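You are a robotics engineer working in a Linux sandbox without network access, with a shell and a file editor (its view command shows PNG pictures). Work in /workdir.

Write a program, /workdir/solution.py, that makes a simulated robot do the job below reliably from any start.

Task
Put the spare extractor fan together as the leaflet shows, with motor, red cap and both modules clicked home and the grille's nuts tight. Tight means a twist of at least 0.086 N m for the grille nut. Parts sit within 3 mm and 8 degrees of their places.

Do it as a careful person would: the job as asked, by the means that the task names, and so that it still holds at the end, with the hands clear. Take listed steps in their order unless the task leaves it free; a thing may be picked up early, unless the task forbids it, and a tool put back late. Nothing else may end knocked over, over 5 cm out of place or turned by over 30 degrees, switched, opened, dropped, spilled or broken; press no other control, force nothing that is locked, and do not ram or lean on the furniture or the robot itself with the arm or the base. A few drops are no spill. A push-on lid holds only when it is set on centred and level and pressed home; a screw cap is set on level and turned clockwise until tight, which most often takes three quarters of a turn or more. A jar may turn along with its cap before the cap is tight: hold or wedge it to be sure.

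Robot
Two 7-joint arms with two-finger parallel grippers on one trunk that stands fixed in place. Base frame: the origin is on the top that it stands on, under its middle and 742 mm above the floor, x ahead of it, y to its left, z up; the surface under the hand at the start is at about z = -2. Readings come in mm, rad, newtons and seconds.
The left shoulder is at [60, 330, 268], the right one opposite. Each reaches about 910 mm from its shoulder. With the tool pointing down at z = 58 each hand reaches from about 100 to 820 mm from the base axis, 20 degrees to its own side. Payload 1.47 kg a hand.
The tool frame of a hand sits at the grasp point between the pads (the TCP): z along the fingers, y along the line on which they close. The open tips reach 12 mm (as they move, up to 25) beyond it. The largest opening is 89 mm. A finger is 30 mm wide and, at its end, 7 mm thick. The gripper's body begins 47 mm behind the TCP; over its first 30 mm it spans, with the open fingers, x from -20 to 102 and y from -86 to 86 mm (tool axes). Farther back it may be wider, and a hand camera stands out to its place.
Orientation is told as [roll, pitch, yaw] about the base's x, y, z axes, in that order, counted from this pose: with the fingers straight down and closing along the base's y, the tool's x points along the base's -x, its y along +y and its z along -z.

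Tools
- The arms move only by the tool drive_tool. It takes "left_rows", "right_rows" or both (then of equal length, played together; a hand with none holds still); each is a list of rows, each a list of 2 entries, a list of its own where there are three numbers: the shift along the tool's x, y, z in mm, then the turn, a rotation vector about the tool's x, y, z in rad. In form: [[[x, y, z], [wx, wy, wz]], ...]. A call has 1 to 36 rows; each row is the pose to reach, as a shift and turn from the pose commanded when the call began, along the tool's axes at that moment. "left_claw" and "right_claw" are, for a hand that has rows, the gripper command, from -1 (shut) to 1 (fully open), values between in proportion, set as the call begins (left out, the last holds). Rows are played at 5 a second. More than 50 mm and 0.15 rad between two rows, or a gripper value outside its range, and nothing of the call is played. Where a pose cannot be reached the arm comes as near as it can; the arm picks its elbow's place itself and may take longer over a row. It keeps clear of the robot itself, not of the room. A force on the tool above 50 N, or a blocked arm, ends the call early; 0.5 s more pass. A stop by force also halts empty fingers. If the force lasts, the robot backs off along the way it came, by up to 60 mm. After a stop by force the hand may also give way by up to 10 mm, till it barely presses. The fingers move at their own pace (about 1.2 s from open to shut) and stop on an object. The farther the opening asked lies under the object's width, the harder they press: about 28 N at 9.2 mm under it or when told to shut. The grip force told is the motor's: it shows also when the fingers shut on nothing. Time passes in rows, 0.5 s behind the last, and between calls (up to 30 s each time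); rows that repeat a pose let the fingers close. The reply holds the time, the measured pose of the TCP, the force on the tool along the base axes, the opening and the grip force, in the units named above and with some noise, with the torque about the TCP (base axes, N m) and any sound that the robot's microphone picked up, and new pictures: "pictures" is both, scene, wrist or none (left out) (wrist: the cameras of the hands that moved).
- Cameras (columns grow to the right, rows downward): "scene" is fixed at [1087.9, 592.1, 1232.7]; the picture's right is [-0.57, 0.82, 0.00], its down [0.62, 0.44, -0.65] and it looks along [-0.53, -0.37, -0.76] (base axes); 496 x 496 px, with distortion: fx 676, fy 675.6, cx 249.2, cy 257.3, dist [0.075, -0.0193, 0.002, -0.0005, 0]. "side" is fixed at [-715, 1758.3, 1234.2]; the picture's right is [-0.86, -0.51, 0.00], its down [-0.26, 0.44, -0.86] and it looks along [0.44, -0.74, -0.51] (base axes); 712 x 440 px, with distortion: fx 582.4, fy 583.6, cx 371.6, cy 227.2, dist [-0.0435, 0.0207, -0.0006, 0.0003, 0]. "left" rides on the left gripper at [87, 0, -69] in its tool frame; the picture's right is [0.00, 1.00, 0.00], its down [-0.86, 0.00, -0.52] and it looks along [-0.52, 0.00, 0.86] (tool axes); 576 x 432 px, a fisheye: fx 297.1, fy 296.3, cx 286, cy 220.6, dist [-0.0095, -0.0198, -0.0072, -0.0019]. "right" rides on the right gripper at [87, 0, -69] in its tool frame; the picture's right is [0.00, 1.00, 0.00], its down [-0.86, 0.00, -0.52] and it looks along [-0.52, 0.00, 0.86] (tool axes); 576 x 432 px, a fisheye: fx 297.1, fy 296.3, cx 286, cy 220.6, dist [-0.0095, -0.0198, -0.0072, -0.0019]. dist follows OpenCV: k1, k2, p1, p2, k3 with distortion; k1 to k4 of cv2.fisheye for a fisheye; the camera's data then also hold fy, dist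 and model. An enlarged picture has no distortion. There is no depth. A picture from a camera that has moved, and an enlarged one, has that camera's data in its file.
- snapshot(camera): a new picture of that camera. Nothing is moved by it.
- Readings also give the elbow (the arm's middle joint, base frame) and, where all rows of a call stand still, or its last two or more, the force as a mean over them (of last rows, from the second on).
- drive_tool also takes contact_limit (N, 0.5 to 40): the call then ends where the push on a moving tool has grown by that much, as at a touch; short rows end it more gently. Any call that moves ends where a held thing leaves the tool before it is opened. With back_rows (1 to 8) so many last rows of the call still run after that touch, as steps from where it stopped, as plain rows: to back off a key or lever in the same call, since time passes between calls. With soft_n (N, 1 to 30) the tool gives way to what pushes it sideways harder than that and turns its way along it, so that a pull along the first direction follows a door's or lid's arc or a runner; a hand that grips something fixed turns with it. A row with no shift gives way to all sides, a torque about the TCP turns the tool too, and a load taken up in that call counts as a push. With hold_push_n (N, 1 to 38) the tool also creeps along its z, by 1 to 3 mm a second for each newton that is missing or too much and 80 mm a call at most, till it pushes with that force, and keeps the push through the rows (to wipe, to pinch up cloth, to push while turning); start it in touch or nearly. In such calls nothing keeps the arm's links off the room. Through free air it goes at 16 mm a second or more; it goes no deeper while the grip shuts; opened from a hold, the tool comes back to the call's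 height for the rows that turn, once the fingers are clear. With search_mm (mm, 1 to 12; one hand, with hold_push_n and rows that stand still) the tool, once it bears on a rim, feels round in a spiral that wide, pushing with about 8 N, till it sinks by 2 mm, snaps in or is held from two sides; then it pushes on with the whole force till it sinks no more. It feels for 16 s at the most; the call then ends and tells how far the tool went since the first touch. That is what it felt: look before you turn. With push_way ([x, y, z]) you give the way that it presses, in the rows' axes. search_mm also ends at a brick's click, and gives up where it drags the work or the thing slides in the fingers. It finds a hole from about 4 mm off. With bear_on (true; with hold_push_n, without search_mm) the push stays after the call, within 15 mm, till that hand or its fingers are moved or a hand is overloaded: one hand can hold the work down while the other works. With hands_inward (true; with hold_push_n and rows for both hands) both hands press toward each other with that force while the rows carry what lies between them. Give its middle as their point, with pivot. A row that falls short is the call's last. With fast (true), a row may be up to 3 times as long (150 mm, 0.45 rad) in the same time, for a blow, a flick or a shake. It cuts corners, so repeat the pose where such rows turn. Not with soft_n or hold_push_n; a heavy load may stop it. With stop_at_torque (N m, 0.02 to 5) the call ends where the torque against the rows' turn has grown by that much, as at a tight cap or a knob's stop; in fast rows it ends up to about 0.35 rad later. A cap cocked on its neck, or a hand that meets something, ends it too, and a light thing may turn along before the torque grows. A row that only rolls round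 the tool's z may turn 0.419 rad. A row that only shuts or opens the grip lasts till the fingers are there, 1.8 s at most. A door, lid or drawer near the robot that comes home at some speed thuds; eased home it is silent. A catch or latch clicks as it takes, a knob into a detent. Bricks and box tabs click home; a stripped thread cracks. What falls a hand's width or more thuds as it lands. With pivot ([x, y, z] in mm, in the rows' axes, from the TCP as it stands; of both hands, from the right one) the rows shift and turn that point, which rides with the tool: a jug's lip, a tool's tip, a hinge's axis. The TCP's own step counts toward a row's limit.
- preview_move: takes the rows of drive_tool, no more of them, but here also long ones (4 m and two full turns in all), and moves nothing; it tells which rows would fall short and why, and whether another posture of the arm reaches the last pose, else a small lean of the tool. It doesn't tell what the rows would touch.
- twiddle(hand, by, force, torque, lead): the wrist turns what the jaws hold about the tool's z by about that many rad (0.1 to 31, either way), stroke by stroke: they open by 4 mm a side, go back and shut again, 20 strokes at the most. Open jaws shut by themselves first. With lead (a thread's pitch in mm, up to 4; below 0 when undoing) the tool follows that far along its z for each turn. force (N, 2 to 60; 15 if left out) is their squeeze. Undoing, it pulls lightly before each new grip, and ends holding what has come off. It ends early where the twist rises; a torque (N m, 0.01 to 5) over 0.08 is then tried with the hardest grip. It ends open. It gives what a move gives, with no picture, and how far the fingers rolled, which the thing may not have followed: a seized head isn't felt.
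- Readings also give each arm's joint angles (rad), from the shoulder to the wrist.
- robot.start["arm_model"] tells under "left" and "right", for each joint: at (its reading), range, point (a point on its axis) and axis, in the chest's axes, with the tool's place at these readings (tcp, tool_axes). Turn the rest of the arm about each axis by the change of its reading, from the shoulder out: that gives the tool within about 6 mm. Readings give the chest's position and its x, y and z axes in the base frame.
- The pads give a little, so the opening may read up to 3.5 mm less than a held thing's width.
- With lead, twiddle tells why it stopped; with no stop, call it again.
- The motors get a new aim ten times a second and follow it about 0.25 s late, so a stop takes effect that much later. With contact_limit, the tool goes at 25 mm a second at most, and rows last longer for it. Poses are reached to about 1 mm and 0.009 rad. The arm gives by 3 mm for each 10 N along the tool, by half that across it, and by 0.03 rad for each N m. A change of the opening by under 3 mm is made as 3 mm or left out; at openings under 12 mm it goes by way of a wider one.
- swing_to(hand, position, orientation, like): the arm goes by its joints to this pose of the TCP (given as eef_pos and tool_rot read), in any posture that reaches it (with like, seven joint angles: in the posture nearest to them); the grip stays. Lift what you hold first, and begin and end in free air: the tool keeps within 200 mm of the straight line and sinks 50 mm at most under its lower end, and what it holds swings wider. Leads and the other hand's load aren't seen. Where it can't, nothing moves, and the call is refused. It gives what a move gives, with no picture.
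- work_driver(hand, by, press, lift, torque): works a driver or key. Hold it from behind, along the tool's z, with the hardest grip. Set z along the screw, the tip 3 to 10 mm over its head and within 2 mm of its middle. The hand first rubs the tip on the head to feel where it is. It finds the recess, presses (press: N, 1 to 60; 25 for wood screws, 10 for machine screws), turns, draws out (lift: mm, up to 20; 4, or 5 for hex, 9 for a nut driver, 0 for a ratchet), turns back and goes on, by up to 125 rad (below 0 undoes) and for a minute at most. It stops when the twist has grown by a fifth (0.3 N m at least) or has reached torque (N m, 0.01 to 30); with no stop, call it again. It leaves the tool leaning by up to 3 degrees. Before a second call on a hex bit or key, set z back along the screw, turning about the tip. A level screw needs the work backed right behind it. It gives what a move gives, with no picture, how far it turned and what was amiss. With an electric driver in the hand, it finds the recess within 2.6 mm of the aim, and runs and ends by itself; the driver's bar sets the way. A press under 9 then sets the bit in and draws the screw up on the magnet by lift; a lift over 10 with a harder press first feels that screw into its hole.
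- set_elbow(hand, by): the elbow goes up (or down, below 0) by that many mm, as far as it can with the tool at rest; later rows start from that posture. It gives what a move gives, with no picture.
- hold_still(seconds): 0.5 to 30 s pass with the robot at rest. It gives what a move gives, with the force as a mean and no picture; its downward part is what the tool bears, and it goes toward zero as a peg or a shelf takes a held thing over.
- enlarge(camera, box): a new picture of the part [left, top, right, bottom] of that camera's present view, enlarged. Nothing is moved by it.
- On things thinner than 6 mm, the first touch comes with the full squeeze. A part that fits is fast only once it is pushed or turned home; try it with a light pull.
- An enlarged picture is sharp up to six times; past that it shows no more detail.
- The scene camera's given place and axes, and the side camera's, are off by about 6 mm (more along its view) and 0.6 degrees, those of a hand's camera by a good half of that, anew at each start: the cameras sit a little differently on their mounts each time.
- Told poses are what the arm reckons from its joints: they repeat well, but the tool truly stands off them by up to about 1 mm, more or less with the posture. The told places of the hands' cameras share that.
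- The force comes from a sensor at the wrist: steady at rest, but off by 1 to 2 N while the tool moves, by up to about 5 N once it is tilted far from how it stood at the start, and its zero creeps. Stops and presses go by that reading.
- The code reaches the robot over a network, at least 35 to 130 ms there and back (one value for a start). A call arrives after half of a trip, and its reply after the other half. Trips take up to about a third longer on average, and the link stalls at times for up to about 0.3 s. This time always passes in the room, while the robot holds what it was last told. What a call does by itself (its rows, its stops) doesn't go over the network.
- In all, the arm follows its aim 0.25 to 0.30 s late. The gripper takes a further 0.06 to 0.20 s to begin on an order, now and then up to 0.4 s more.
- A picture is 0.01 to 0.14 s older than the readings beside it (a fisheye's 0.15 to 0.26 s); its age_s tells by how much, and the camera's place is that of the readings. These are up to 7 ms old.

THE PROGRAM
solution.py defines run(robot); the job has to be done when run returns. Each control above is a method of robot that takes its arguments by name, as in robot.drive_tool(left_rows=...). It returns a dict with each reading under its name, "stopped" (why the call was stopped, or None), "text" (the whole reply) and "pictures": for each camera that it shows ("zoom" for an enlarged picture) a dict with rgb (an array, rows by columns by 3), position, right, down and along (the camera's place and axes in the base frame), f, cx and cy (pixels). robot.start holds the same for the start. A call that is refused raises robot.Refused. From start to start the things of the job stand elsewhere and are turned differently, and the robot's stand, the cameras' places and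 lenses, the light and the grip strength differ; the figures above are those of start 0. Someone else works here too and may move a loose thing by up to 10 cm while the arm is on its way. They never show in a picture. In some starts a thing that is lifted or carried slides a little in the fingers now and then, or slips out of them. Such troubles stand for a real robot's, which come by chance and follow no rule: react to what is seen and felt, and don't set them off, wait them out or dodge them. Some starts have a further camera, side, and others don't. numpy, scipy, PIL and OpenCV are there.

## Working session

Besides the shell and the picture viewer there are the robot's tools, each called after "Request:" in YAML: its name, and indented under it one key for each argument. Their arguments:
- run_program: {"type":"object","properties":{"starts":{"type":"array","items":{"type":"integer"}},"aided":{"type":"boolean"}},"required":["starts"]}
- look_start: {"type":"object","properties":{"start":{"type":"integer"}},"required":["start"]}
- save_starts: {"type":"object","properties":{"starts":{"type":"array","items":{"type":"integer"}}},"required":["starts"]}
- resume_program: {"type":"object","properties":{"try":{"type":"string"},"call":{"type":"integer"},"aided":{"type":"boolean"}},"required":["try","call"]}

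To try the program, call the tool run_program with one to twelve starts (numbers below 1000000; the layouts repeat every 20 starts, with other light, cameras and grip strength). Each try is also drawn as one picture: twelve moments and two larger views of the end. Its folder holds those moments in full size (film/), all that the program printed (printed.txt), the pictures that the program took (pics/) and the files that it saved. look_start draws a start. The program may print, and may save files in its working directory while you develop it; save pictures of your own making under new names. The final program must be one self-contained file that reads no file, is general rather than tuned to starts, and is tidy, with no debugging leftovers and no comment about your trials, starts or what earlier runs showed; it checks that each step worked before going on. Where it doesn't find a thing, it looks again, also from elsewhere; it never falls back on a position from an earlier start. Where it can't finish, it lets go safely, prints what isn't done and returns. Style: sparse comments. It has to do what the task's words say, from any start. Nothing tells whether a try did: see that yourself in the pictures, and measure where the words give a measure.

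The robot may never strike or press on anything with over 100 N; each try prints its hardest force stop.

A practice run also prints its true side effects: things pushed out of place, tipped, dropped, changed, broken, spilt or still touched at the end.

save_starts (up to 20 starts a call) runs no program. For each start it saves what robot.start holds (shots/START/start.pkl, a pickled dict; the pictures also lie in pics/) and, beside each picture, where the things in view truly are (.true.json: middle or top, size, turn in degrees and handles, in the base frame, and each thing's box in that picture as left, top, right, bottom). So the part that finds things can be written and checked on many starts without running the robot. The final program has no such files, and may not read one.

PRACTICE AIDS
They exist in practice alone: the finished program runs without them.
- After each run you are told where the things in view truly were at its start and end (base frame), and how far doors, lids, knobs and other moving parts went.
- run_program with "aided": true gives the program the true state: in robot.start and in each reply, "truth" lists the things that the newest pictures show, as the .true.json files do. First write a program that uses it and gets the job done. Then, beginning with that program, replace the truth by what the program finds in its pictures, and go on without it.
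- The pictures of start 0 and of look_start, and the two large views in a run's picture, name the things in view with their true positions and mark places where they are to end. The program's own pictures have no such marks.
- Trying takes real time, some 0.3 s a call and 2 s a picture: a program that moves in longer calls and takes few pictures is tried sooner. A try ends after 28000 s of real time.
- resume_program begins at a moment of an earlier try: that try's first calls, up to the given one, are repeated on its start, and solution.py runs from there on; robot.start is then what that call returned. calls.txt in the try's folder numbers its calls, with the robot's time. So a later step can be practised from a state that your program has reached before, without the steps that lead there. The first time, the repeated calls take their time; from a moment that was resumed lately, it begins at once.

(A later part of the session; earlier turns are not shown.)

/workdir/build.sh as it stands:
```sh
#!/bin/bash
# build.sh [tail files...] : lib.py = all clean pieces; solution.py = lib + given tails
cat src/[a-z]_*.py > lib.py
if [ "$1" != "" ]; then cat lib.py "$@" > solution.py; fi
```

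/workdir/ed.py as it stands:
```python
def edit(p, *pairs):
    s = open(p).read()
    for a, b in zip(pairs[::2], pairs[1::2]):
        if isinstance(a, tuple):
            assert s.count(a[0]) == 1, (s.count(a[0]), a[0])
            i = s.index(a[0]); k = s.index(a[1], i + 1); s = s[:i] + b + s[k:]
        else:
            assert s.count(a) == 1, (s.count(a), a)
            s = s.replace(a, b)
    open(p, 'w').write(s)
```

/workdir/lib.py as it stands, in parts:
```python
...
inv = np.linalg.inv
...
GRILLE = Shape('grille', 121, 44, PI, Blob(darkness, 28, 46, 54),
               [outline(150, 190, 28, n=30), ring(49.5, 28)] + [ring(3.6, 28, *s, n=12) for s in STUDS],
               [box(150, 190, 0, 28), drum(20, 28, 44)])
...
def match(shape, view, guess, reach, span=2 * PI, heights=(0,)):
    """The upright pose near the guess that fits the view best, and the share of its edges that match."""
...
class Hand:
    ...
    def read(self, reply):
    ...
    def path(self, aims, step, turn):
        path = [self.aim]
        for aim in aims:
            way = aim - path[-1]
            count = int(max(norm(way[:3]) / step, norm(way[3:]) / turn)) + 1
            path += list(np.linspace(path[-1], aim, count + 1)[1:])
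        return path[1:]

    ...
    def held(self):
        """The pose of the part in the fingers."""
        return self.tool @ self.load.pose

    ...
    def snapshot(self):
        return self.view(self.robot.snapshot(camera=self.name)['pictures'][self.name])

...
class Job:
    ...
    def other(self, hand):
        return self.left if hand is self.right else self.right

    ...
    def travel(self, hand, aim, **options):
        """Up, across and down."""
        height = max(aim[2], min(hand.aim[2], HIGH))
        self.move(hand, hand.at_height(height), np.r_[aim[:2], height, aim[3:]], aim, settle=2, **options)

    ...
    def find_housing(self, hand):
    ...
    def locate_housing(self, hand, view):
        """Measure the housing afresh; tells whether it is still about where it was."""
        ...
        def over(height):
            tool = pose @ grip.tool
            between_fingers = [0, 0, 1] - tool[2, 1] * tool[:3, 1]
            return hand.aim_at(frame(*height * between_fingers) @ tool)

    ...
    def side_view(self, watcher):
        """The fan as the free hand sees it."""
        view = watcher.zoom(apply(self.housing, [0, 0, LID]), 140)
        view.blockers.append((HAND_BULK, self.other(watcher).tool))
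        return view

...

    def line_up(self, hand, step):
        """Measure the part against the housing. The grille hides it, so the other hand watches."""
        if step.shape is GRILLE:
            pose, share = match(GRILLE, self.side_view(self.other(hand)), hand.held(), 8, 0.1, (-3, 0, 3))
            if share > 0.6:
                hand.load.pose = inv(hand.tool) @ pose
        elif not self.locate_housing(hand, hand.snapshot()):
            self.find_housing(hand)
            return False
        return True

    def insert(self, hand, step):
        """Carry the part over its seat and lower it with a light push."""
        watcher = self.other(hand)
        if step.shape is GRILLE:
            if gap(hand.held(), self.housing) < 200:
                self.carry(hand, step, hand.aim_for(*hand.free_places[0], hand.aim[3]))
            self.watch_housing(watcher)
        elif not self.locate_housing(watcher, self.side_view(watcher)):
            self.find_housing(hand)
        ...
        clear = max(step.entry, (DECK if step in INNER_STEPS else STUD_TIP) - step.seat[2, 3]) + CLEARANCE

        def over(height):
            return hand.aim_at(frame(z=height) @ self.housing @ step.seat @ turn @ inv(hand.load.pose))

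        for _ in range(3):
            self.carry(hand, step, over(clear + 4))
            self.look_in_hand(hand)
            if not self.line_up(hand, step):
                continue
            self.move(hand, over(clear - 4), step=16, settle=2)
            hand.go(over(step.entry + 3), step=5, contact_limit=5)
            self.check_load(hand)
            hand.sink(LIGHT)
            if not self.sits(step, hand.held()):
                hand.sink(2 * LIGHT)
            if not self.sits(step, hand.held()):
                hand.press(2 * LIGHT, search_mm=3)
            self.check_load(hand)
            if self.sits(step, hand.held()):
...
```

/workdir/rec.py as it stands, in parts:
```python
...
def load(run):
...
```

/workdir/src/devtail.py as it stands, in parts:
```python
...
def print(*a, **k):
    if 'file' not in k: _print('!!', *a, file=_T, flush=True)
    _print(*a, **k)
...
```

View /workdir/v/m.png

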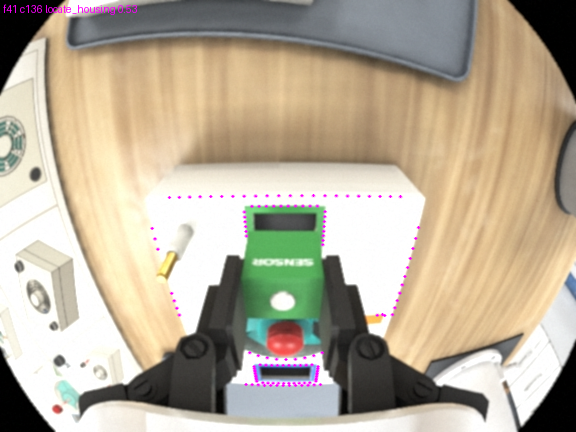

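```bash
cd /workdir && sed -n '/fit 48 /,/== fit/p' runs/031_start106/trace.txt | grep "locate\|sits\|# look" | cut -c1-110 | head; cat > /tmp/e.py <<'E'
import sys; sys.path.insert(0,'/workdir')
from ed import edit
edit('src/f_job.py',
('    def line_up(self, hand, step):', '    def insert(self, hand, step):'),
'''    def line_up(self, hand, step):
        """Measure the part against the housing; tells whether that is still there."""
        watcher = self.other(hand)
        if step.shape is not GRILLE:
            return self.locate_housing(hand, hand.snapshot()) or self.locate_housing(watcher, self.side_view(watcher))
        # The grille hides the housing from its own hand.
        pose, share = match(GRILLE, self.side_view(watcher), hand.held(), 8, 0.1, (-3, 0, 3))
        if share > 0.6:
            hand.load.pose = inv(hand.tool) @ pose
        return True

''',
'''            if not self.line_up(hand, step):
                continue
''',
'''            if not self.line_up(hand, step):
                self.find_housing(hand)
                self.travel(hand, over(clear + 4), step=25)
''')
E
python3 /tmp/e.py; ./build.sh src/devtail.py; python3 -c "import lib"; awk 'length>120' lib.py; python3 - <<'E'
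import glob
R=[]
for f in sorted(glob.glob('/workdir/runs/03[013]_*/trace.txt')):
    cur=[]
    for l in open(f):
        if l.startswith('    fit') and 'look_in_hand' in l: cur.append((float(l.split()[-1]),l.split()[1]))
        elif '# look_in_hand' in l:
            R.append((max(cur),len(cur),l.split()[2],f[14:17]+f[23:26])); cur=[]
print(len(R),sorted(R)[:8])
R=[]
for f in sorted(glob.glob('/workdir/runs/03[013]_*/trace.txt')):
    L=open(f).read().split('\n')
    for i,l in enumerate(L):
        if 'search_mm' in l:
            s=L[i+1].split(); R.append(s[2]+':'+s[s.index('rel')-1])
import collections; print(collections.Counter(R))
E
```

```text
  # look_in_hand damp sensor module 0.1 0.1 -46.5 1.3 0.2 -90.6
    fit 63 locate_housing housing 313.8 92.4 -4.1 -0.2 0.0 -4.6 0.88
  # sits damp sensor module False rel 0.2 -0.1 10.5 0.1 -0.1 -0.1
  # sits damp sensor module True rel 0.3 0.0 9.9 -0.0 -0.4 -0.0
  # sits damp sensor module True rel 0.3 0.0 9.9 -0.0 -0.4 -0.0
454 [((0.67, '27'), 296, 'impeller', '03067/'), ((0.79, '44'), 27, 'damp', '031111'), ((0.81, '28'), 19, 'impeller', '03065/'), ((0.81, '28'), 19, 'impeller', '03075/'), ((0.81, '96'), 57, 'nut', '031108'), ((0.82, '63'), 18, 'grille', '031108'), ((0.83, '27'), 5, 'impeller', '031100'), ((0.83, '48'), 9, 'damp', '03073/')]
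Counter({'damp:True': 6, 'timer:True': 4, 'second:True': 2, 'red:True': 2, 'first:True': 1, 'grille:True': 1})
```

```bash
cd /workdir && ./build.sh && cp lib.py solution.py && cp -r src src_bak9 && python3 - <<'E'
import ast,re,collections
s=open('solution.py').read(); t=ast.parse(s)
words=collections.Counter(re.findall(r'[A-Za-z_]\w*',re.sub(r'"""(.|\n)*?"""|#.*','',s)))
for n in ast.walk(t):
    if isinstance(n,(ast.FunctionDef,ast.ClassDef)):
        if words[n.name]<2: print('unused def',n.name)
    if isinstance(n,ast.FunctionDef):
        st={x.id for x in ast.walk(n) if isinstance(x,ast.Name) and isinstance(x.ctx,ast.Store)}|{a.arg for a in n.args.args}
        ld={x.id for x in ast.walk(n) if isinstance(x,ast.Name) and isinstance(x.ctx,ast.Load)}
        if st-ld-{'_','self'}: print('unused local',n.name,st-ld-{'_','self'})
    if isinstance(n,ast.Name) and isinstance(n.ctx,ast.Store) and words[n.id]<2: print('unused',n.id)
    if isinstance(n,ast.Attribute) and isinstance(n.ctx,ast.Store) and words[n.attr]<2: print('unused attr',n.attr)
    if isinstance(n,ast.alias) and words[(n.asname or n.name)]<2: print('unused import',n.name)
print(len(s.split('\n')))
E
grep -n "#" solution.py | grep -v -- "--"; grep -n "open(\|print(" solution.py | cut -c1-120
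```

```text
unused def run
1459
335:        # The root evens out the contrast of dark and bright things.
481:        # A wall that is seen nearly edge-on shows a second edge close to the true one.
499:    # Each view is a little off on its own, as the arm's poses are.
517:        # A squat part looks much the same when it lies on another side.
673:            # Readings scatter round the commanded pose, so their running mean recovers it.
1292:        # The grille hides the housing from its own hand.
1408:                print(f'While taking a part back: {trouble}.')
1422:                print(f'Trying the {name} again: {trouble}.')
1446:            print('The fan is put together.')
1448:            print(f'Stopped: {reason}. Not done:', ', '.join(s.name for s in STEPS if s not in self.done))
1454:                print(f'While drawing back: {trouble}.')
```

Request:
run_program:
  starts: [201,223,244,267,289,310,333,355,377,382,406,424]

```text
start 201: the program ran to its end; ended at 785 s after 463 calls; force stops 0; side effects: none; picture: runs/034_start201/film.png
truly, at the start (base frame, mm): spare fan housing middle [336.0, -15.0, 36.0], turned -96.0 degrees; fan impeller middle [440.0, 342.0, 6.0], turned -93.0 degrees; fan grille middle [344.0, -273.0, 17.0], turned -92.0 degrees; fan motor middle [311.0, 233.0, 26.0], turned -93.0 degrees; impeller cap middle [317.0, 303.0, 2.0], turned -93.0 degrees; timer module middle [321.0, 373.0, 12.0], turned -93.0 degrees; damp sensor module middle [433.0, 226.0, 12.0], turned -93.0 degrees; grille nut middle [223.0, -219.0, 3.0], turned -92.0 degrees; grille nut middle [219.0, -319.0, 3.0], turned -92.0 degrees; fan leaflet middle [614.0, -10.0, 123.0], turned -92.0 degrees; fan cover tray middle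 [299.0, -272.0, -3.0], turned -92.0 degrees; fan parts tray middle [377.0, 294.0, -3.0], turned -93.0 degrees
truly, at the end (base frame, mm): spare fan housing middle [339.0, -13.0, 36.0], turned -98.0 degrees; fan impeller middle [339.0, -13.0, 38.0], turned -98.0 degrees; fan grille middle [339.0, -13.0, 63.0], turned -98.0 degrees; fan motor middle [337.0, -13.0, 26.0], turned -98.0 degrees; impeller cap middle [339.0, -13.0, 57.0], turned -101.0 degrees; timer module middle [348.0, 59.0, 44.0], turned -98.0 degrees; damp sensor module middle [329.0, -86.0, 44.0], turned -97.0 degrees; grille nut middle [294.0, 67.0, 77.0], turned -71.0 degrees; grille nut middle [383.0, -94.0, 77.0], turned -5.0 degrees; fan parts tray middle [377.0, 294.0, -3.0], turned -93.0 degrees; fan cover tray middle [299.0, -272.0, -3.0], turned -92.0 degrees
truly, parts that move: teal welcome box left inner wall turns from 90 (shut) to 0 (open) degrees: -0 at the start, -0 to -0 on the way, -0 at the end
The fan is put together.

start 223: the program ran to its end; ended at 762 s after 461 calls; force stops 0; side effects: none; picture: runs/034_start223/film.png
truly, at the start (base frame, mm): spare fan housing middle [338.0, 48.0, 43.0], turned -88.0 degrees; fan impeller middle [387.0, 365.0, 13.0], turned -87.0 degrees; fan grille middle [335.0, -226.0, 24.0], turned -70.0 degrees; fan motor middle [270.0, 244.0, 33.0], turned -87.0 degrees; impeller cap middle [269.0, 314.0, 10.0], turned -87.0 degrees; timer module middle [266.0, 384.0, 20.0], turned -87.0 degrees; damp sensor module middle [392.0, 249.0, 20.0], turned -87.0 degrees; grille nut middle [202.0, -221.0, 10.0], turned -70.0 degrees; grille nut middle [236.0, -315.0, 10.0], turned -70.0 degrees; fan leaflet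 middle [596.0, 79.0, 131.0], turned -87.0 degrees; fan cover tray middle [292.0, -242.0, 4.0], turned -70.0 degrees; fan parts tray middle [329.0, 311.0, 4.0], turned -87.0 degrees
truly, at the end (base frame, mm): spare fan housing middle [339.0, 45.0, 43.0], turned -90.0 degrees; fan impeller middle [339.0, 46.0, 46.0], turned -90.0 degrees; fan grille middle [340.0, 45.0, 70.0], turned -90.0 degrees; fan motor middle [337.0, 45.0, 34.0], turned -90.0 degrees; impeller cap middle [339.0, 45.0, 65.0], turned -87.0 degrees; timer module middle [339.0, 118.0, 52.0], turned -90.0 degrees; damp sensor module middle [339.0, -28.0, 52.0], turned -90.0 degrees; grille nut middle [284.0, 119.0, 84.0], turned -23.0 degrees; grille nut middle [394.0, -29.0, 84.0], turned 26.0 degrees; fan parts tray middle [329.0, 311.0, 4.0], turned -87.0 degrees; fan cover tray middle [292.0, -242.0, 4.0], turned -70.0 degrees
truly, parts that move: teal welcome box left inner wall turns from 90 (shut) to 0 (open) degrees: -0 at the start, -0 to -0 on the way, -0 at the end
The fan is put together.

start 244: the program ran to its end; ended at 866 s after 486 calls; force stops 0; side effects: none; picture: runs/034_start244/film.png
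truly, at the start (base frame, mm): spare fan housing middle [374.0, -77.0, 36.0], turned 83.0 degrees; fan impeller middle [420.0, 232.0, 6.0], turned -95.0 degrees; fan grille middle [357.0, -370.0, 17.0], turned -100.0 degrees; fan motor middle [288.0, 127.0, 26.0], turned -95.0 degrees; impeller cap middle [296.0, 197.0, 3.0], turned -95.0 degrees; timer module middle [303.0, 267.0, 13.0], turned -95.0 degrees; damp sensor module middle [410.0, 116.0, 13.0], turned -95.0 degrees; grille nut middle [245.0, -298.0, 3.0], turned -100.0 degrees; grille nut middle [227.0, -397.0, 3.0], turned -100.0 degrees; fan cover tray middle [312.0, -362.0, -3.0], turned -100.0 degrees; fan parts tray middle [356.0, 187.0, -3.0], turned -95.0 degrees; fan leaflet middle [611.0, -86.0, 124.0], turned -91.0 degrees
truly, at the end (base frame, mm): spare fan housing middle [372.0, -74.0, 36.0], turned 80.0 degrees; fan impeller middle [372.0, -75.0, 38.0], turned 80.0 degrees; fan grille middle [371.0, -74.0, 63.0], turned 81.0 degrees; fan motor middle [374.0, -74.0, 26.0], turned 80.0 degrees; impeller cap middle [372.0, -74.0, 58.0], turned -105.0 degrees; timer module middle [359.0, -146.0, 45.0], turned 80.0 degrees; damp sensor module middle [384.0, -2.0, 45.0], turned 80.0 degrees; grille nut middle [413.0, -156.0, 77.0], turned -62.0 degrees; grille nut middle [330.0, 9.0, 77.0], turned -1.0 degrees; fan cover tray middle [312.0, -362.0, -3.0], turned -100.0 degrees; fan parts tray middle [356.0, 187.0, -3.0], turned -95.0 degrees
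The fan is put together.

start 267: the program ran to its end; ended at 794 s after 485 calls; force stops 0; side effects: none; picture: runs/034_start267/film.png
truly, at the start (base frame, mm): spare fan housing middle [338.0, -58.0, 43.0], turned -95.0 degrees; fan impeller middle [417.0, 255.0, 13.0], turned -88.0 degrees; fan grille middle [377.0, -333.0, 24.0], turned -95.0 degrees; fan motor middle [300.0, 134.0, 33.0], turned -88.0 degrees; impeller cap middle [299.0, 204.0, 9.0], turned -88.0 degrees; timer module middle [296.0, 274.0, 19.0], turned -88.0 degrees; damp sensor module middle [422.0, 139.0, 19.0], turned -88.0 degrees; grille nut middle [259.0, -273.0, 10.0], turned -95.0 degrees; grille nut middle [251.0, -373.0, 10.0], turned -95.0 degrees; fan cover tray middle [333.0, -330.0, 4.0], turned -95.0 degrees; fan parts tray middle [359.0, 202.0, 4.0], turned -88.0 degrees; fan leaflet middle [615.0, -59.0, 130.0], turned -93.0 degrees
truly, at the end (base frame, mm): spare fan housing middle [336.0, -60.0, 43.0], turned -98.0 degrees; fan impeller middle [336.0, -59.0, 45.0], turned -98.0 degrees; fan grille middle [336.0, -60.0, 70.0], turned -98.0 degrees; fan motor middle [333.0, -60.0, 33.0], turned -98.0 degrees; impeller cap middle [336.0, -60.0, 64.0], turned -96.0 degrees; timer module middle [346.0, 12.0, 51.0], turned -98.0 degrees; damp sensor module middle [325.0, -132.0, 51.0], turned -97.0 degrees; grille nut middle [292.0, 21.0, 84.0], turned 4.0 degrees; grille nut middle [380.0, -141.0, 84.0], turned 5.0 degrees; fan cover tray middle [333.0, -330.0, 4.0], turned -95.0 degrees; fan parts tray middle [359.0, 202.0, 4.0], turned -88.0 degrees
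Trying the first nut again: the nut is not where it was.
The fan is put together.

start 289: the program ran to its end; ended at 798 s after 479 calls; force stops 0; side effects: none; picture: runs/034_start289/film.png
truly, at the start (base frame, mm): spare fan housing middle [330.0, 36.0, 37.0], turned -89.0 degrees; fan impeller middle [419.0, 339.0, 7.0], turned -100.0 degrees; fan grille middle [342.0, -234.0, 18.0], turned -70.0 degrees; fan motor middle [278.0, 248.0, 27.0], turned -100.0 degrees; impeller cap middle [293.0, 316.0, 4.0], turned -100.0 degrees; timer module middle [306.0, 385.0, 14.0], turned -100.0 degrees; damp sensor module middle [398.0, 226.0, 14.0], turned -100.0 degrees; grille nut middle [210.0, -230.0, 4.0], turned -70.0 degrees; grille nut middle [244.0, -324.0, 4.0], turned -70.0 degrees; fan cover tray middle [300.0, -250.0, -2.0], turned -70.0 degrees; fan leaflet middle [607.0, 16.0, 125.0], turned -92.0 degrees; fan parts tray middle [351.0, 300.0, -2.0], turned -100.0 degrees
truly, at the end (base frame, mm): spare fan housing middle [328.0, 38.0, 37.0], turned -92.0 degrees; fan impeller middle [328.0, 39.0, 39.0], turned -91.0 degrees; fan grille middle [329.0, 38.0, 64.0], turned -91.0 degrees; fan motor middle [326.0, 38.0, 27.0], turned -91.0 degrees; impeller cap middle [328.0, 38.0, 59.0], turned -102.0 degrees; timer module middle [330.0, 111.0, 46.0], turned -92.0 degrees; damp sensor module middle [326.0, -35.0, 46.0], turned -91.0 degrees; grille nut middle [276.0, 114.0, 78.0], turned 7.0 degrees; grille nut middle [381.0, -37.0, 78.0], turned -7.0 degrees; fan parts tray middle [351.0, 300.0, -2.0], turned -100.0 degrees; fan cover tray middle [300.0, -250.0, -2.0], turned -70.0 degrees
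The fan is put together.

start 310: the program ran to its end; ended at 382 s after 255 calls; force stops 0; side effects: none; picture: runs/034_start310/film.png
truly, at the start (base frame, mm): spare fan housing middle [356.0, 33.0, 36.0], turned -97.0 degrees; fan impeller middle [437.0, 357.0, 6.0], turned -91.0 degrees; fan grille middle [395.0, -229.0, 17.0], turned -91.0 degrees; fan motor middle [314.0, 243.0, 26.0], turned -91.0 degrees; impeller cap middle [317.0, 313.0, 3.0], turned -91.0 degrees; timer module middle [318.0, 383.0, 13.0], turned -91.0 degrees; damp sensor module middle [436.0, 241.0, 13.0], turned -91.0 degrees; grille nut middle [272.0, -178.0, 3.0], turned -91.0 degrees; grille nut middle [271.0, -278.0, 3.0], turned -91.0 degrees; fan parts tray middle [377.0, 307.0, -3.0], turned -91.0 degrees; fan cover tray middle [350.0, -229.0, -3.0], turned -91.0 degrees; fan leaflet middle [625.0, 32.0, 124.0], turned -93.0 degrees
truly, at the end (base frame, mm): spare fan housing middle [329.0, 318.0, 40.0], turned -92.0 degrees; fan impeller middle [329.0, 318.0, 42.0], turned -93.0 degrees; fan grille middle [395.0, -229.0, 17.0], turned -91.0 degrees; fan motor middle [326.0, 318.0, 30.0], turned -92.0 degrees; impeller cap middle [329.0, 318.0, 62.0], turned -93.0 degrees; timer module middle [318.0, 382.0, 63.0], turned -90.0 degrees; damp sensor module middle [326.0, 245.0, 49.0], turned -92.0 degrees; grille nut middle [272.0, -178.0, 3.0], turned -91.0 degrees; grille nut middle [271.0, -278.0, 3.0], turned -91.0 degrees; fan parts tray middle [377.0, 307.0, -3.0], turned -91.0 degrees; fan cover tray middle [350.0, -229.0, -3.0], turned -91.0 degrees
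truly, parts that move: teal welcome box left outer wall turns from 90 (shut) to 0 (open) degrees: -0 at the start, -0 to -0 on the way, -0 at the end; teal welcome box left wall top turns from 90 (shut) to 0 (open) degrees: -0 at the start, -0 to -0 on the way, -0 at the end; teal welcome box left inner wall turns from 90 (shut) to 0 (open) degrees: -0 at the start, -0 to -0 on the way, -0 at the end
Stopped: the housing was not found. Not done: timer module, grille, first nut, second nut

start 333: the program ran to its end; ended at 788 s after 471 calls; force stops 0; side effects: none; picture: runs/034_start333/film.png
truly, at the start (base frame, mm): spare fan housing middle [322.0, -41.0, 41.0], turned -89.0 degrees; fan impeller middle [371.0, 290.0, 11.0], turned -86.0 degrees; fan grille middle [402.0, -314.0, 22.0], turned -81.0 degrees; fan motor middle [258.0, 165.0, 31.0], turned -86.0 degrees; impeller cap middle [255.0, 235.0, 7.0], turned -86.0 degrees; timer module middle [250.0, 305.0, 17.0], turned -86.0 degrees; damp sensor module middle [380.0, 175.0, 17.0], turned -86.0 degrees; grille nut middle [272.0, -284.0, 8.0], turned -81.0 degrees; grille nut middle [288.0, -382.0, 8.0], turned -81.0 degrees; fan leaflet middle [602.0, -28.0, 128.0], turned -82.0 degrees; fan cover tray middle [357.0, -321.0, 2.0], turned -81.0 degrees; fan parts tray middle [315.0, 235.0, 2.0], turned -86.0 degrees
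truly, at the end (base frame, mm): spare fan housing middle [330.0, -29.0, 41.0], turned -85.0 degrees; fan impeller middle [330.0, -28.0, 43.0], turned -89.0 degrees; fan grille middle [330.0, -29.0, 68.0], turned -84.0 degrees; fan motor middle [327.0, -29.0, 31.0], turned -85.0 degrees; impeller cap middle [330.0, -29.0, 62.0], turned -81.0 degrees; timer module middle [323.0, 44.0, 50.0], turned -85.0 degrees; damp sensor module middle [336.0, -101.0, 49.0], turned -85.0 degrees; grille nut middle [269.0, 41.0, 82.0], turned -27.0 degrees; grille nut middle [391.0, -98.0, 82.0], turned -57.0 degrees; fan cover tray middle [357.0, -321.0, 2.0], turned -81.0 degrees; fan parts tray middle [315.0, 235.0, 2.0], turned -86.0 degrees
The fan is put together.

start 355: the program ran to its end; ended at 839 s after 494 calls; force stops 0; side effects: none; picture: runs/034_start355/film.png
truly, at the start (base frame, mm): spare fan housing middle [334.0, 27.0, 37.0], turned -81.0 degrees; fan impeller middle [365.0, 387.0, 7.0], turned -79.0 degrees; fan grille middle [412.0, -234.0, 18.0], turned -84.0 degrees; fan motor middle [268.0, 249.0, 27.0], turned -79.0 degrees; impeller cap middle [256.0, 318.0, 4.0], turned -79.0 degrees; timer module middle [242.0, 387.0, 13.0], turned -79.0 degrees; damp sensor module middle [388.0, 273.0, 13.0], turned -79.0 degrees; grille nut middle [285.0, -196.0, 4.0], turned -84.0 degrees; grille nut middle [295.0, -295.0, 4.0], turned -84.0 degrees; fan cover tray middle [367.0, -238.0, -2.0], turned -84.0 degrees; fan leaflet middle [608.0, 67.0, 125.0], turned -84.0 degrees; fan parts tray middle [316.0, 325.0, -2.0], turned -79.0 degrees
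truly, at the end (base frame, mm): spare fan housing middle [330.0, 28.0, 37.0], turned -85.0 degrees; fan impeller middle [330.0, 29.0, 39.0], turned -85.0 degrees; fan grille middle [329.0, 28.0, 64.0], turned -84.0 degrees; fan motor middle [328.0, 28.0, 27.0], turned -84.0 degrees; impeller cap middle [330.0, 28.0, 58.0], turned -88.0 degrees; timer module middle [323.0, 100.0, 45.0], turned -85.0 degrees; damp sensor module middle [337.0, -45.0, 45.0], turned -84.0 degrees; grille nut middle [268.0, 96.0, 78.0], turned -89.0 degrees; grille nut middle [392.0, -41.0, 78.0], turned -87.0 degrees; fan parts tray middle [316.0, 325.0, -2.0], turned -79.0 degrees; fan cover tray middle [367.0, -238.0, -2.0], turned -84.0 degrees
The fan is put together.

start 377: the program ran to its end; ended at 767 s after 483 calls; force stops 1, the hardest at 50 N; side effects: none; picture: runs/034_start377/film.png
truly, at the start (base frame, mm): spare fan housing middle [315.0, -25.0, 40.0], turned -103.0 degrees; fan impeller middle [395.0, 293.0, 10.0], turned -88.0 degrees; fan grille middle [335.0, -292.0, 21.0], turned -82.0 degrees; fan motor middle [276.0, 174.0, 30.0], turned -88.0 degrees; impeller cap middle [276.0, 244.0, 7.0], turned -88.0 degrees; timer module middle [274.0, 314.0, 17.0], turned -88.0 degrees; damp sensor module middle [398.0, 177.0, 17.0], turned -88.0 degrees; grille nut middle [207.0, -259.0, 7.0], turned -82.0 degrees; grille nut middle [220.0, -358.0, 7.0], turned -82.0 degrees; fan leaflet middle [586.0, -43.0, 128.0], turned -94.0 degrees; fan cover tray middle [291.0, -298.0, 1.0], turned -82.0 degrees; fan parts tray middle [336.0, 240.0, 1.0], turned -88.0 degrees
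truly, at the end (base frame, mm): spare fan housing middle [313.0, -23.0, 40.0], turned -104.0 degrees; fan impeller middle [314.0, -23.0, 43.0], turned -103.0 degrees; fan grille middle [314.0, -23.0, 67.0], turned -103.0 degrees; fan motor middle [311.0, -23.0, 31.0], turned -104.0 degrees; impeller cap middle [313.0, -23.0, 62.0], turned -87.0 degrees; timer module middle [331.0, 48.0, 49.0], turned -103.0 degrees; damp sensor module middle [296.0, -94.0, 49.0], turned -104.0 degrees; grille nut middle [277.0, 61.0, 81.0], turned 1.0 degrees; grille nut middle [349.0, -108.0, 81.0], turned -3.0 degrees; fan cover tray middle [291.0, -298.0, 1.0], turned -82.0 degrees; fan parts tray middle [336.0, 240.0, 1.0], turned -88.0 degrees
truly, parts that move: teal welcome box left inner wall turns from 90 (shut) to 0 (open) degrees: -0 at the start, -0 to -0 on the way, -0 at the end
The fan is put together.

start 382: the program ran to its end; ended at 769 s after 464 calls; force stops 0; side effects: none; picture: runs/034_start382/film.png
truly, at the start (base frame, mm): spare fan housing middle [264.0, 93.0, 41.0], turned -84.0 degrees; fan impeller middle [312.0, 415.0, 11.0], turned -85.0 degrees; fan grille middle [351.0, -200.0, 22.0], turned -83.0 degrees; fan motor middle [201.0, 288.0, 31.0], turned -85.0 degrees; impeller cap middle [197.0, 358.0, 7.0], turned -85.0 degrees; timer module middle [190.0, 428.0, 17.0], turned -85.0 degrees; damp sensor module middle [323.0, 300.0, 17.0], turned -85.0 degrees; grille nut middle [223.0, -166.0, 8.0], turned -83.0 degrees; grille nut middle [235.0, -266.0, 8.0], turned -83.0 degrees; fan leaflet middle [534.0, 115.0, 128.0], turned -86.0 degrees; fan cover tray middle [306.0, -206.0, 2.0], turned -83.0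 degrees; fan parts tray middle [257.0, 359.0, 2.0], turned -85.0 degrees
truly, at the end (base frame, mm): spare fan housing middle [263.0, 93.0, 41.0], turned -86.0 degrees; fan impeller middle [263.0, 94.0, 43.0], turned -82.0 degrees; fan grille middle [263.0, 93.0, 68.0], turned -86.0 degrees; fan motor middle [260.0, 93.0, 31.0], turned -86.0 degrees; impeller cap middle [263.0, 93.0, 62.0], turned -35.0 degrees; timer module middle [257.0, 166.0, 49.0], turned -86.0 degrees; damp sensor module middle [268.0, 20.0, 50.0], turned -86.0 degrees; grille nut middle [323.0, 24.0, 82.0], turned -84.0 degrees; grille nut middle [202.0, 163.0, 82.0], turned 30.0 degrees; fan parts tray middle [257.0, 359.0, 2.0], turned -85.0 degrees; fan cover tray middle [306.0, -206.0, 2.0], turned -83.0 degrees; fan leaflet middle [534.0, 115.0, 128.0], turned -86.0 degrees
The fan is put together.

start 406: the program ran to its end; ended at 819 s after 493 calls; force stops 0; side effects: none; picture: runs/034_start406/film.png
truly, at the start (base frame, mm): spare fan housing middle [315.0, 93.0, 43.0], turned -95.0 degrees; fan impeller middle [424.0, 385.0, 13.0], turned -100.0 degrees; fan grille middle [337.0, -210.0, 24.0], turned -102.0 degrees; fan motor middle [283.0, 292.0, 33.0], turned -100.0 degrees; impeller cap middle [298.0, 361.0, 9.0], turned -100.0 degrees; timer module middle [310.0, 430.0, 19.0], turned -100.0 degrees; damp sensor module middle [404.0, 271.0, 19.0], turned -100.0 degrees; grille nut middle [227.0, -135.0, 10.0], turned -102.0 degrees; grille nut middle [206.0, -233.0, 10.0], turned -102.0 degrees; fan parts tray middle [356.0, 346.0, 4.0], turned -100.0 degrees; fan leaflet middle [596.0, 61.0, 130.0], turned -96.0 degrees; fan cover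 tray middle [293.0, -200.0, 4.0], turned -102.0 degrees
truly, at the end (base frame, mm): spare fan housing middle [315.0, 96.0, 43.0], turned -95.0 degrees; fan impeller middle [315.0, 96.0, 45.0], turned -95.0 degrees; fan grille middle [315.0, 96.0, 70.0], turned -96.0 degrees; fan motor middle [312.0, 96.0, 33.0], turned -95.0 degrees; impeller cap middle [315.0, 96.0, 64.0], turned -106.0 degrees; timer module middle [322.0, 169.0, 51.0], turned -96.0 degrees; damp sensor module middle [308.0, 23.0, 51.0], turned -95.0 degrees; grille nut middle [362.0, 17.0, 84.0], turned -117.0 degrees; grille nut middle [267.0, 175.0, 84.0], turned -14.0 degrees; fan parts tray middle [356.0, 346.0, 4.0], turned -100.0 degrees; fan cover tray middle [293.0, -200.0, 4.0], turned -102.0 degrees
truly, parts that move: teal welcome box left inner wall turns from 90 (shut) to 0 (open) degrees: -0 at the start, -0 to -0 on the way, -0 at the end
Trying the damp sensor module again: the damp sensor module did not click home.
The fan is put together.

start 424: the program ran to its end; ended at 877 s after 509 calls; force stops 0; side effects: none; picture: runs/034_start424/film.png
truly, at the start (base frame, mm): spare fan housing middle [374.0, -77.0, 44.0], turned 83.0 degrees; fan impeller middle [420.0, 232.0, 14.0], turned -95.0 degrees; fan grille middle [357.0, -370.0, 25.0], turned -100.0 degrees; fan motor middle [288.0, 127.0, 34.0], turned -95.0 degrees; impeller cap middle [296.0, 197.0, 11.0], turned -95.0 degrees; timer module middle [303.0, 267.0, 20.0], turned -95.0 degrees; damp sensor module middle [410.0, 116.0, 20.0], turned -95.0 degrees; grille nut middle [245.0, -298.0, 11.0], turned -100.0 degrees; grille nut middle [227.0, -397.0, 11.0], turned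 -100.0 degrees; fan leaflet middle [611.0, -86.0, 131.0], turned -91.0 degrees; fan cover tray middle [312.0, -362.0, 5.0], turned -100.0 degrees; fan parts tray middle [356.0, 187.0, 5.0], turned -95.0 degrees
truly, at the end (base frame, mm): spare fan housing middle [370.0, -76.0, 44.0], turned 80.0 degrees; fan impeller middle [369.0, -77.0, 46.0], turned 80.0 degrees; fan grille middle [370.0, -76.0, 71.0], turned 80.0 degrees; fan motor middle [372.0, -76.0, 34.0], turned 80.0 degrees; impeller cap middle [370.0, -76.0, 65.0], turned -106.0 degrees; timer module middle [358.0, -148.0, 52.0], turned 81.0 degrees; damp sensor module middle [382.0, -4.0, 52.0], turned 80.0 degrees; grille nut middle [412.0, -158.0, 85.0], turned -27.0 degrees; grille nut middle [328.0, 6.0, 85.0], turned -2.0 degrees; fan cover tray middle [312.0, -362.0, 5.0], turned -100.0 degrees; fan parts tray middle [356.0, 187.0, 5.0], turned -95.0 degrees
truly, parts that move: teal welcome box left inner wall turns from 90 (shut) to 0 (open) degrees: -0 at the start, -0 to -0 on the way, -0 at the end
Trying the red cap again: the red cap is not where it was.
The fan is put together.
```

```bash
cd /workdir && ls runs | tail -15 && ls runs/034_start310 && cat runs/034_start310/printed.txt && wc -l runs/034_start310/calls.txt && wc -l src/*.py
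```

```text
033_start16
033_start4
033_start8
034_start201
034_start223
034_start244
034_start267
034_start289
034_start310
034_start333
034_start355
034_start377
034_start382
034_start406
034_start424
calls.txt
film
film.png
pics
printed.txt
solution.py
Stopped: the housing was not found. Not done: timer module, grille, first nut, second nut
255 runs/034_start310/calls.txt
  145 src/a_geom.py
  118 src/b_models.py
  157 src/c_view.py
  130 src/d_find.py
   72 src/devtail.py
  214 src/e_hand.py
  694 src/f_job.py
    8 src/s009.py
   40 src/x1.py
   30 src/x2.py
   12 src/x3.py
   24 src/x4.py
   40 src/x5.py
   25 src/x6.py
   39 src/x7.py
   40 src/x8.py
   16 src/x9.py
 1804 total
```

```bash
cd /workdir && cat src/e_hand.py
```

```text
# ---------------------------------------------------------------- the hands

def tool_pose(aim):
    return frame(*aim) @ FINGERS_DOWN


def tip_reach(opening):
    """How far the finger tips stand out beyond the TCP."""
    return np.sqrt(55 ** 2 - (opening / 2 - 9) ** 2) - 30.3


def gripper_solids(opening):
    tip, solids = tip_reach(opening), [box(64, 110, -150, -46)]
    for side in (-1, 1):
        solids += [box(30, 7, tip - 45, tip, y=side * (opening / 2 + 3.5)),
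                   box(28, 13, tip - 45, tip - 9, y=side * (opening / 2 + 6.5)),
                   hull(corners(32, 18, tip - 37, y=side * (opening / 2 + 10)), corners(32, 70, -50, y=side * 48))]
    return solids


CAMERA = box(130, 60, -110, -47, x=45)
HAND_BULK = [box(30, 84, -47, 25), box(40, 140, -80, -15), CAMERA]
EASY_POSTURE = [0.6, -0.8, -0.4, 2.4, -0.3, 1.5, -2.2]
HIGH = 300
LIGHT = 4
STRAY_PER_NEWTON = 0.29


class Hand:
    """One arm with its camera. aim is the commanded x, y, z, yaw, pitch and roll."""

    def __init__(self, robot, name):
        self.robot, self.name = robot, name
        self.side = 1 if name == 'left' else -1
        self.shoulder = np.array([60, 330 * self.side])
        self.rest = np.array([330, 420 * self.side, HIGH, 0.5 * self.side, 0.35, -0.45 * self.side])
        self.sounds, self.free_places = [], []
        self.read(robot.start)
        self.aim = np.zeros(6)
        self.take_aim_from_reading()
        wound = self.joints[6] + PI - self.wrist_turn(self.aim[:2], self.aim[3])
        self.aim[3] += self.side * 2 * PI * round(wound / 2 / PI)
        self.push = 0
        self.table = self.load = None
        self.lens = robot.start['pictures'].get(name) or robot.snapshot(camera=name)['pictures'][name]
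        self.mount = inv(self.tool) @ camera_pose(self.lens)
        self.mount_error = np.eye(4)

    def read(self, reply):
        self.at = np.r_[reply[self.name + '_eef_pos'], reply[self.name + '_tool_rot'][::-1]]
        self.tool = tool_pose(self.at)
        self.joints = np.array(reply[self.name + '_joint angles'])
        self.opening = reply[self.name + '_width']
        self.force = np.array(reply.get(self.name + '_mean force', reply[self.name + '_wrist_force']))
        self.twist = reply[self.name + '_wrist_torque'][2]
        if reply.get('heard'):
            self.sounds.append(str(reply['heard']))
        return reply['stopped']

    def miss(self):
        off = self.at - self.aim
        return np.r_[off[:3], wrap(off[3:])]

    def take_aim_from_reading(self):
        self.aim, self.free_moves = self.aim + self.miss(), 0

    def drive(self, rows, opening=None, **options):
        if opening is not None:
            options[self.name + '_claw'] = float(np.clip(opening / 44.5 - 1, -1, 1))
        return self.read(self.robot.drive_tool(**{self.name + '_rows': rows}, **options))

    def wrist_turn(self, xy, yaw):
        """How far the wrist stands from its stop, where the camera faces the shoulder."""
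        way = xy - self.shoulder
        return self.side * (yaw - np.arctan2(way[1], way[0]))

    def yaw_for(self, xy, wrist_turn):
        return self.side * (wrist_turn - self.wrist_turn(xy, 0))

    def aim_for(self, x, y, z, yaw, pitch=0, roll=0):
        """That aim, with the yaw wound so that the wrist stays within its range."""
        yaws = [w for w in wrap(yaw) + 2 * PI * np.arange(-2, 3) if -0.3 < self.wrist_turn([x, y], w) < 6.2]
        return np.array([x, y, z, min(yaws, key=lambda w: abs(w - self.aim[3])), pitch, roll])

    def aim_at(self, tool):
        angles = Rotation.from_matrix((tool @ FINGERS_DOWN)[:3, :3]).as_euler('xyz')
        return self.aim_for(*tool[:3, 3], *angles[::-1])

    def path(self, aims, step, turn):
        path = [self.aim]
        for aim in aims:
            way = aim - path[-1]
            count = int(max(norm(way[:3]) / step, norm(way[3:]) / turn)) + 1
            path += list(np.linspace(path[-1], aim, count + 1)[1:])
        return path[1:]

    def rows(self, path):
        """The path as shifts and turns from the present aim; the turns run on past half a turn."""
        rows, last = [], np.zeros(3)
        for aim in path:
            move = inv(tool_pose(self.aim)) @ tool_pose(aim)
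            turn = Rotation.from_matrix(move[:3, :3]).as_rotvec()
            last = turn if norm(turn - last) < PI else turn * (1 - 2 * PI / (norm(turn) + 1e-9))
            rows.append([move[:3, 3].tolist(), last.tolist()])
        return rows

    def reaches(self, *aims):
        reply = self.robot.preview_move(**{self.name + '_rows': self.rows(self.path(aims, 150, 0.6))})
        return 'fall short' not in reply['text']

    def go(self, *aims, step=40, settle=0, **options):
        """Move through the aims; gives the reason if the move was stopped."""
        path = self.path(aims, step, 0.12) + [aims[-1]] * settle
        for first in range(0, len(path), 36):
            stopped = self.drive(self.rows(path[first:first + 36]), **options)
            self.aim = path[first:first + 36][-1]
            if not stopped and (norm(self.miss()[:3]) > 6 or norm(self.miss()[3:]) > 0.06):
                stopped = 'out of reach'
            if stopped:
                self.take_aim_from_reading()
                return stopped
        if 'contact_limit' not in options:
            # Readings scatter round the commanded pose, so their running mean recovers it.
            self.free_moves += 1
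            self.aim = self.aim + self.miss() / self.free_moves
        return None

    def at_height(self, z):
        return np.r_[self.aim[:2], z, self.aim[3:]]

    def set_opening(self, opening):
        if self.drive([[[0, 0, 0], [0, 0, 0]]], opening):
            self.take_aim_from_reading()

    def roll(self, angle, **options):
        """A quick turn about the tool's own axis."""
        turns = np.linspace(0, angle, int(abs(angle) / 0.38) + 2)[1:]
        stopped = self.drive([[[0, 0, 0], [0, 0, float(turn)]] for turn in turns], **options)
        roll, pitch, _ = Rotation.from_matrix((frame(*self.aim) @ frame(yaw=-angle))[:3, :3]).as_euler('xyz')
        self.aim = np.r_[self.aim[:3], self.aim[3] - angle, pitch, roll]
        if stopped:
            self.take_aim_from_reading()
        return stopped

    def withdraw(self):
        """Lift the hand clear, and swing the arm out of a cramped or twisted posture."""
        stuck = self.go(self.at_height(max(self.aim[2] + 15, 190)), settle=2)
        twisted = max(abs(self.joints - EASY_POSTURE)[[0, 2, 4]]) > 1.2
        if (stuck or twisted) and self.at[2] > 140:
            self.go(self.aim_for(*self.rest))
            with suppress(self.robot.Refused):
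                self.read(self.robot.swing_to(hand=self.name, position=self.rest[:3].tolist(),
                                              orientation=self.rest[:2:-1].tolist(), like=EASY_POSTURE))
                self.aim = self.rest
            self.take_aim_from_reading()

    def counter_stray(self, force):
        """The shift that makes up for how this push bends the arm away from its shoulder."""
        inward = np.r_[self.shoulder - self.at[:2], 0] @ self.tool[:3, :3]
        growth, self.push = max(force, LIGHT) - max(self.push, LIGHT), force
        return STRAY_PER_NEWTON * growth * inward / norm(inward)

    def bear(self, rows, **options):
        stopped = self.drive([[shift.tolist(), turn.tolist()] for shift, turn in rows], **options)
        if stopped:
            self.push = LIGHT
        self.take_aim_from_reading()
        return stopped

    def press(self, force, rows=6, turn=0, **options):
        """Push straight down with this force, then turn clockwise."""
        shift, down = self.counter_stray(force), -self.tool[2, :3]
        moves = [(shift * min(1, (k + 1) / 3), 0 * down) for k in range(rows)]
        moves += [(shift, a * down) for a in np.linspace(0, turn, int(np.ceil(turn / 0.1)) + 1)[1:]]
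        return self.bear(moves, hold_push_n=force, push_way=down.tolist(), **options)

    def sink(self, force):
        """Go down until the tool bears on something."""
        for _ in range(4):
            height = self.at[2]
            self.press(force)
            if height - self.at[2] < 1 or self.force[2] > 0.6 * force:
                return

    def push_harder(self):
        return self.bear([(self.counter_stray(self.force[2] + 3) - 1.2 * self.tool[2, :3], np.zeros(3))] * 2)

    def held(self):
        """The pose of the part in the fingers."""
        return self.tool @ self.load.pose

    def clicked(self):
        return any('snap' in sound or 'click' in sound for sound in self.sounds)

    def ease_off(self):
        if self.push:
            self.press(1)
            self.push = 0

    def view(self, picture):
        return View(picture, camera_pose(picture) @ self.mount_error, [(gripper_solids(self.opening), self.tool)])

    def snapshot(self):
        return self.view(self.robot.snapshot(camera=self.name)['pictures'][self.name])

    def zoom(self, point, radius):
        """An enlarged picture of what lies within the radius round the point."""
        wide = View(self.lens, self.tool @ self.mount @ self.mount_error)
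        half = np.clip(self.lens['f'] * np.arctan(radius / norm(point - wide.eye)), 24, 185)
        middle = np.clip(wide.project(point)[0], half, np.subtract(wide.rgb.shape[1::-1], half + 1))
        area = [int(v) for v in np.r_[middle - half, middle + half]]
        return self.view(self.robot.enlarge(camera=self.name, box=area)['pictures']['zoom'])
```

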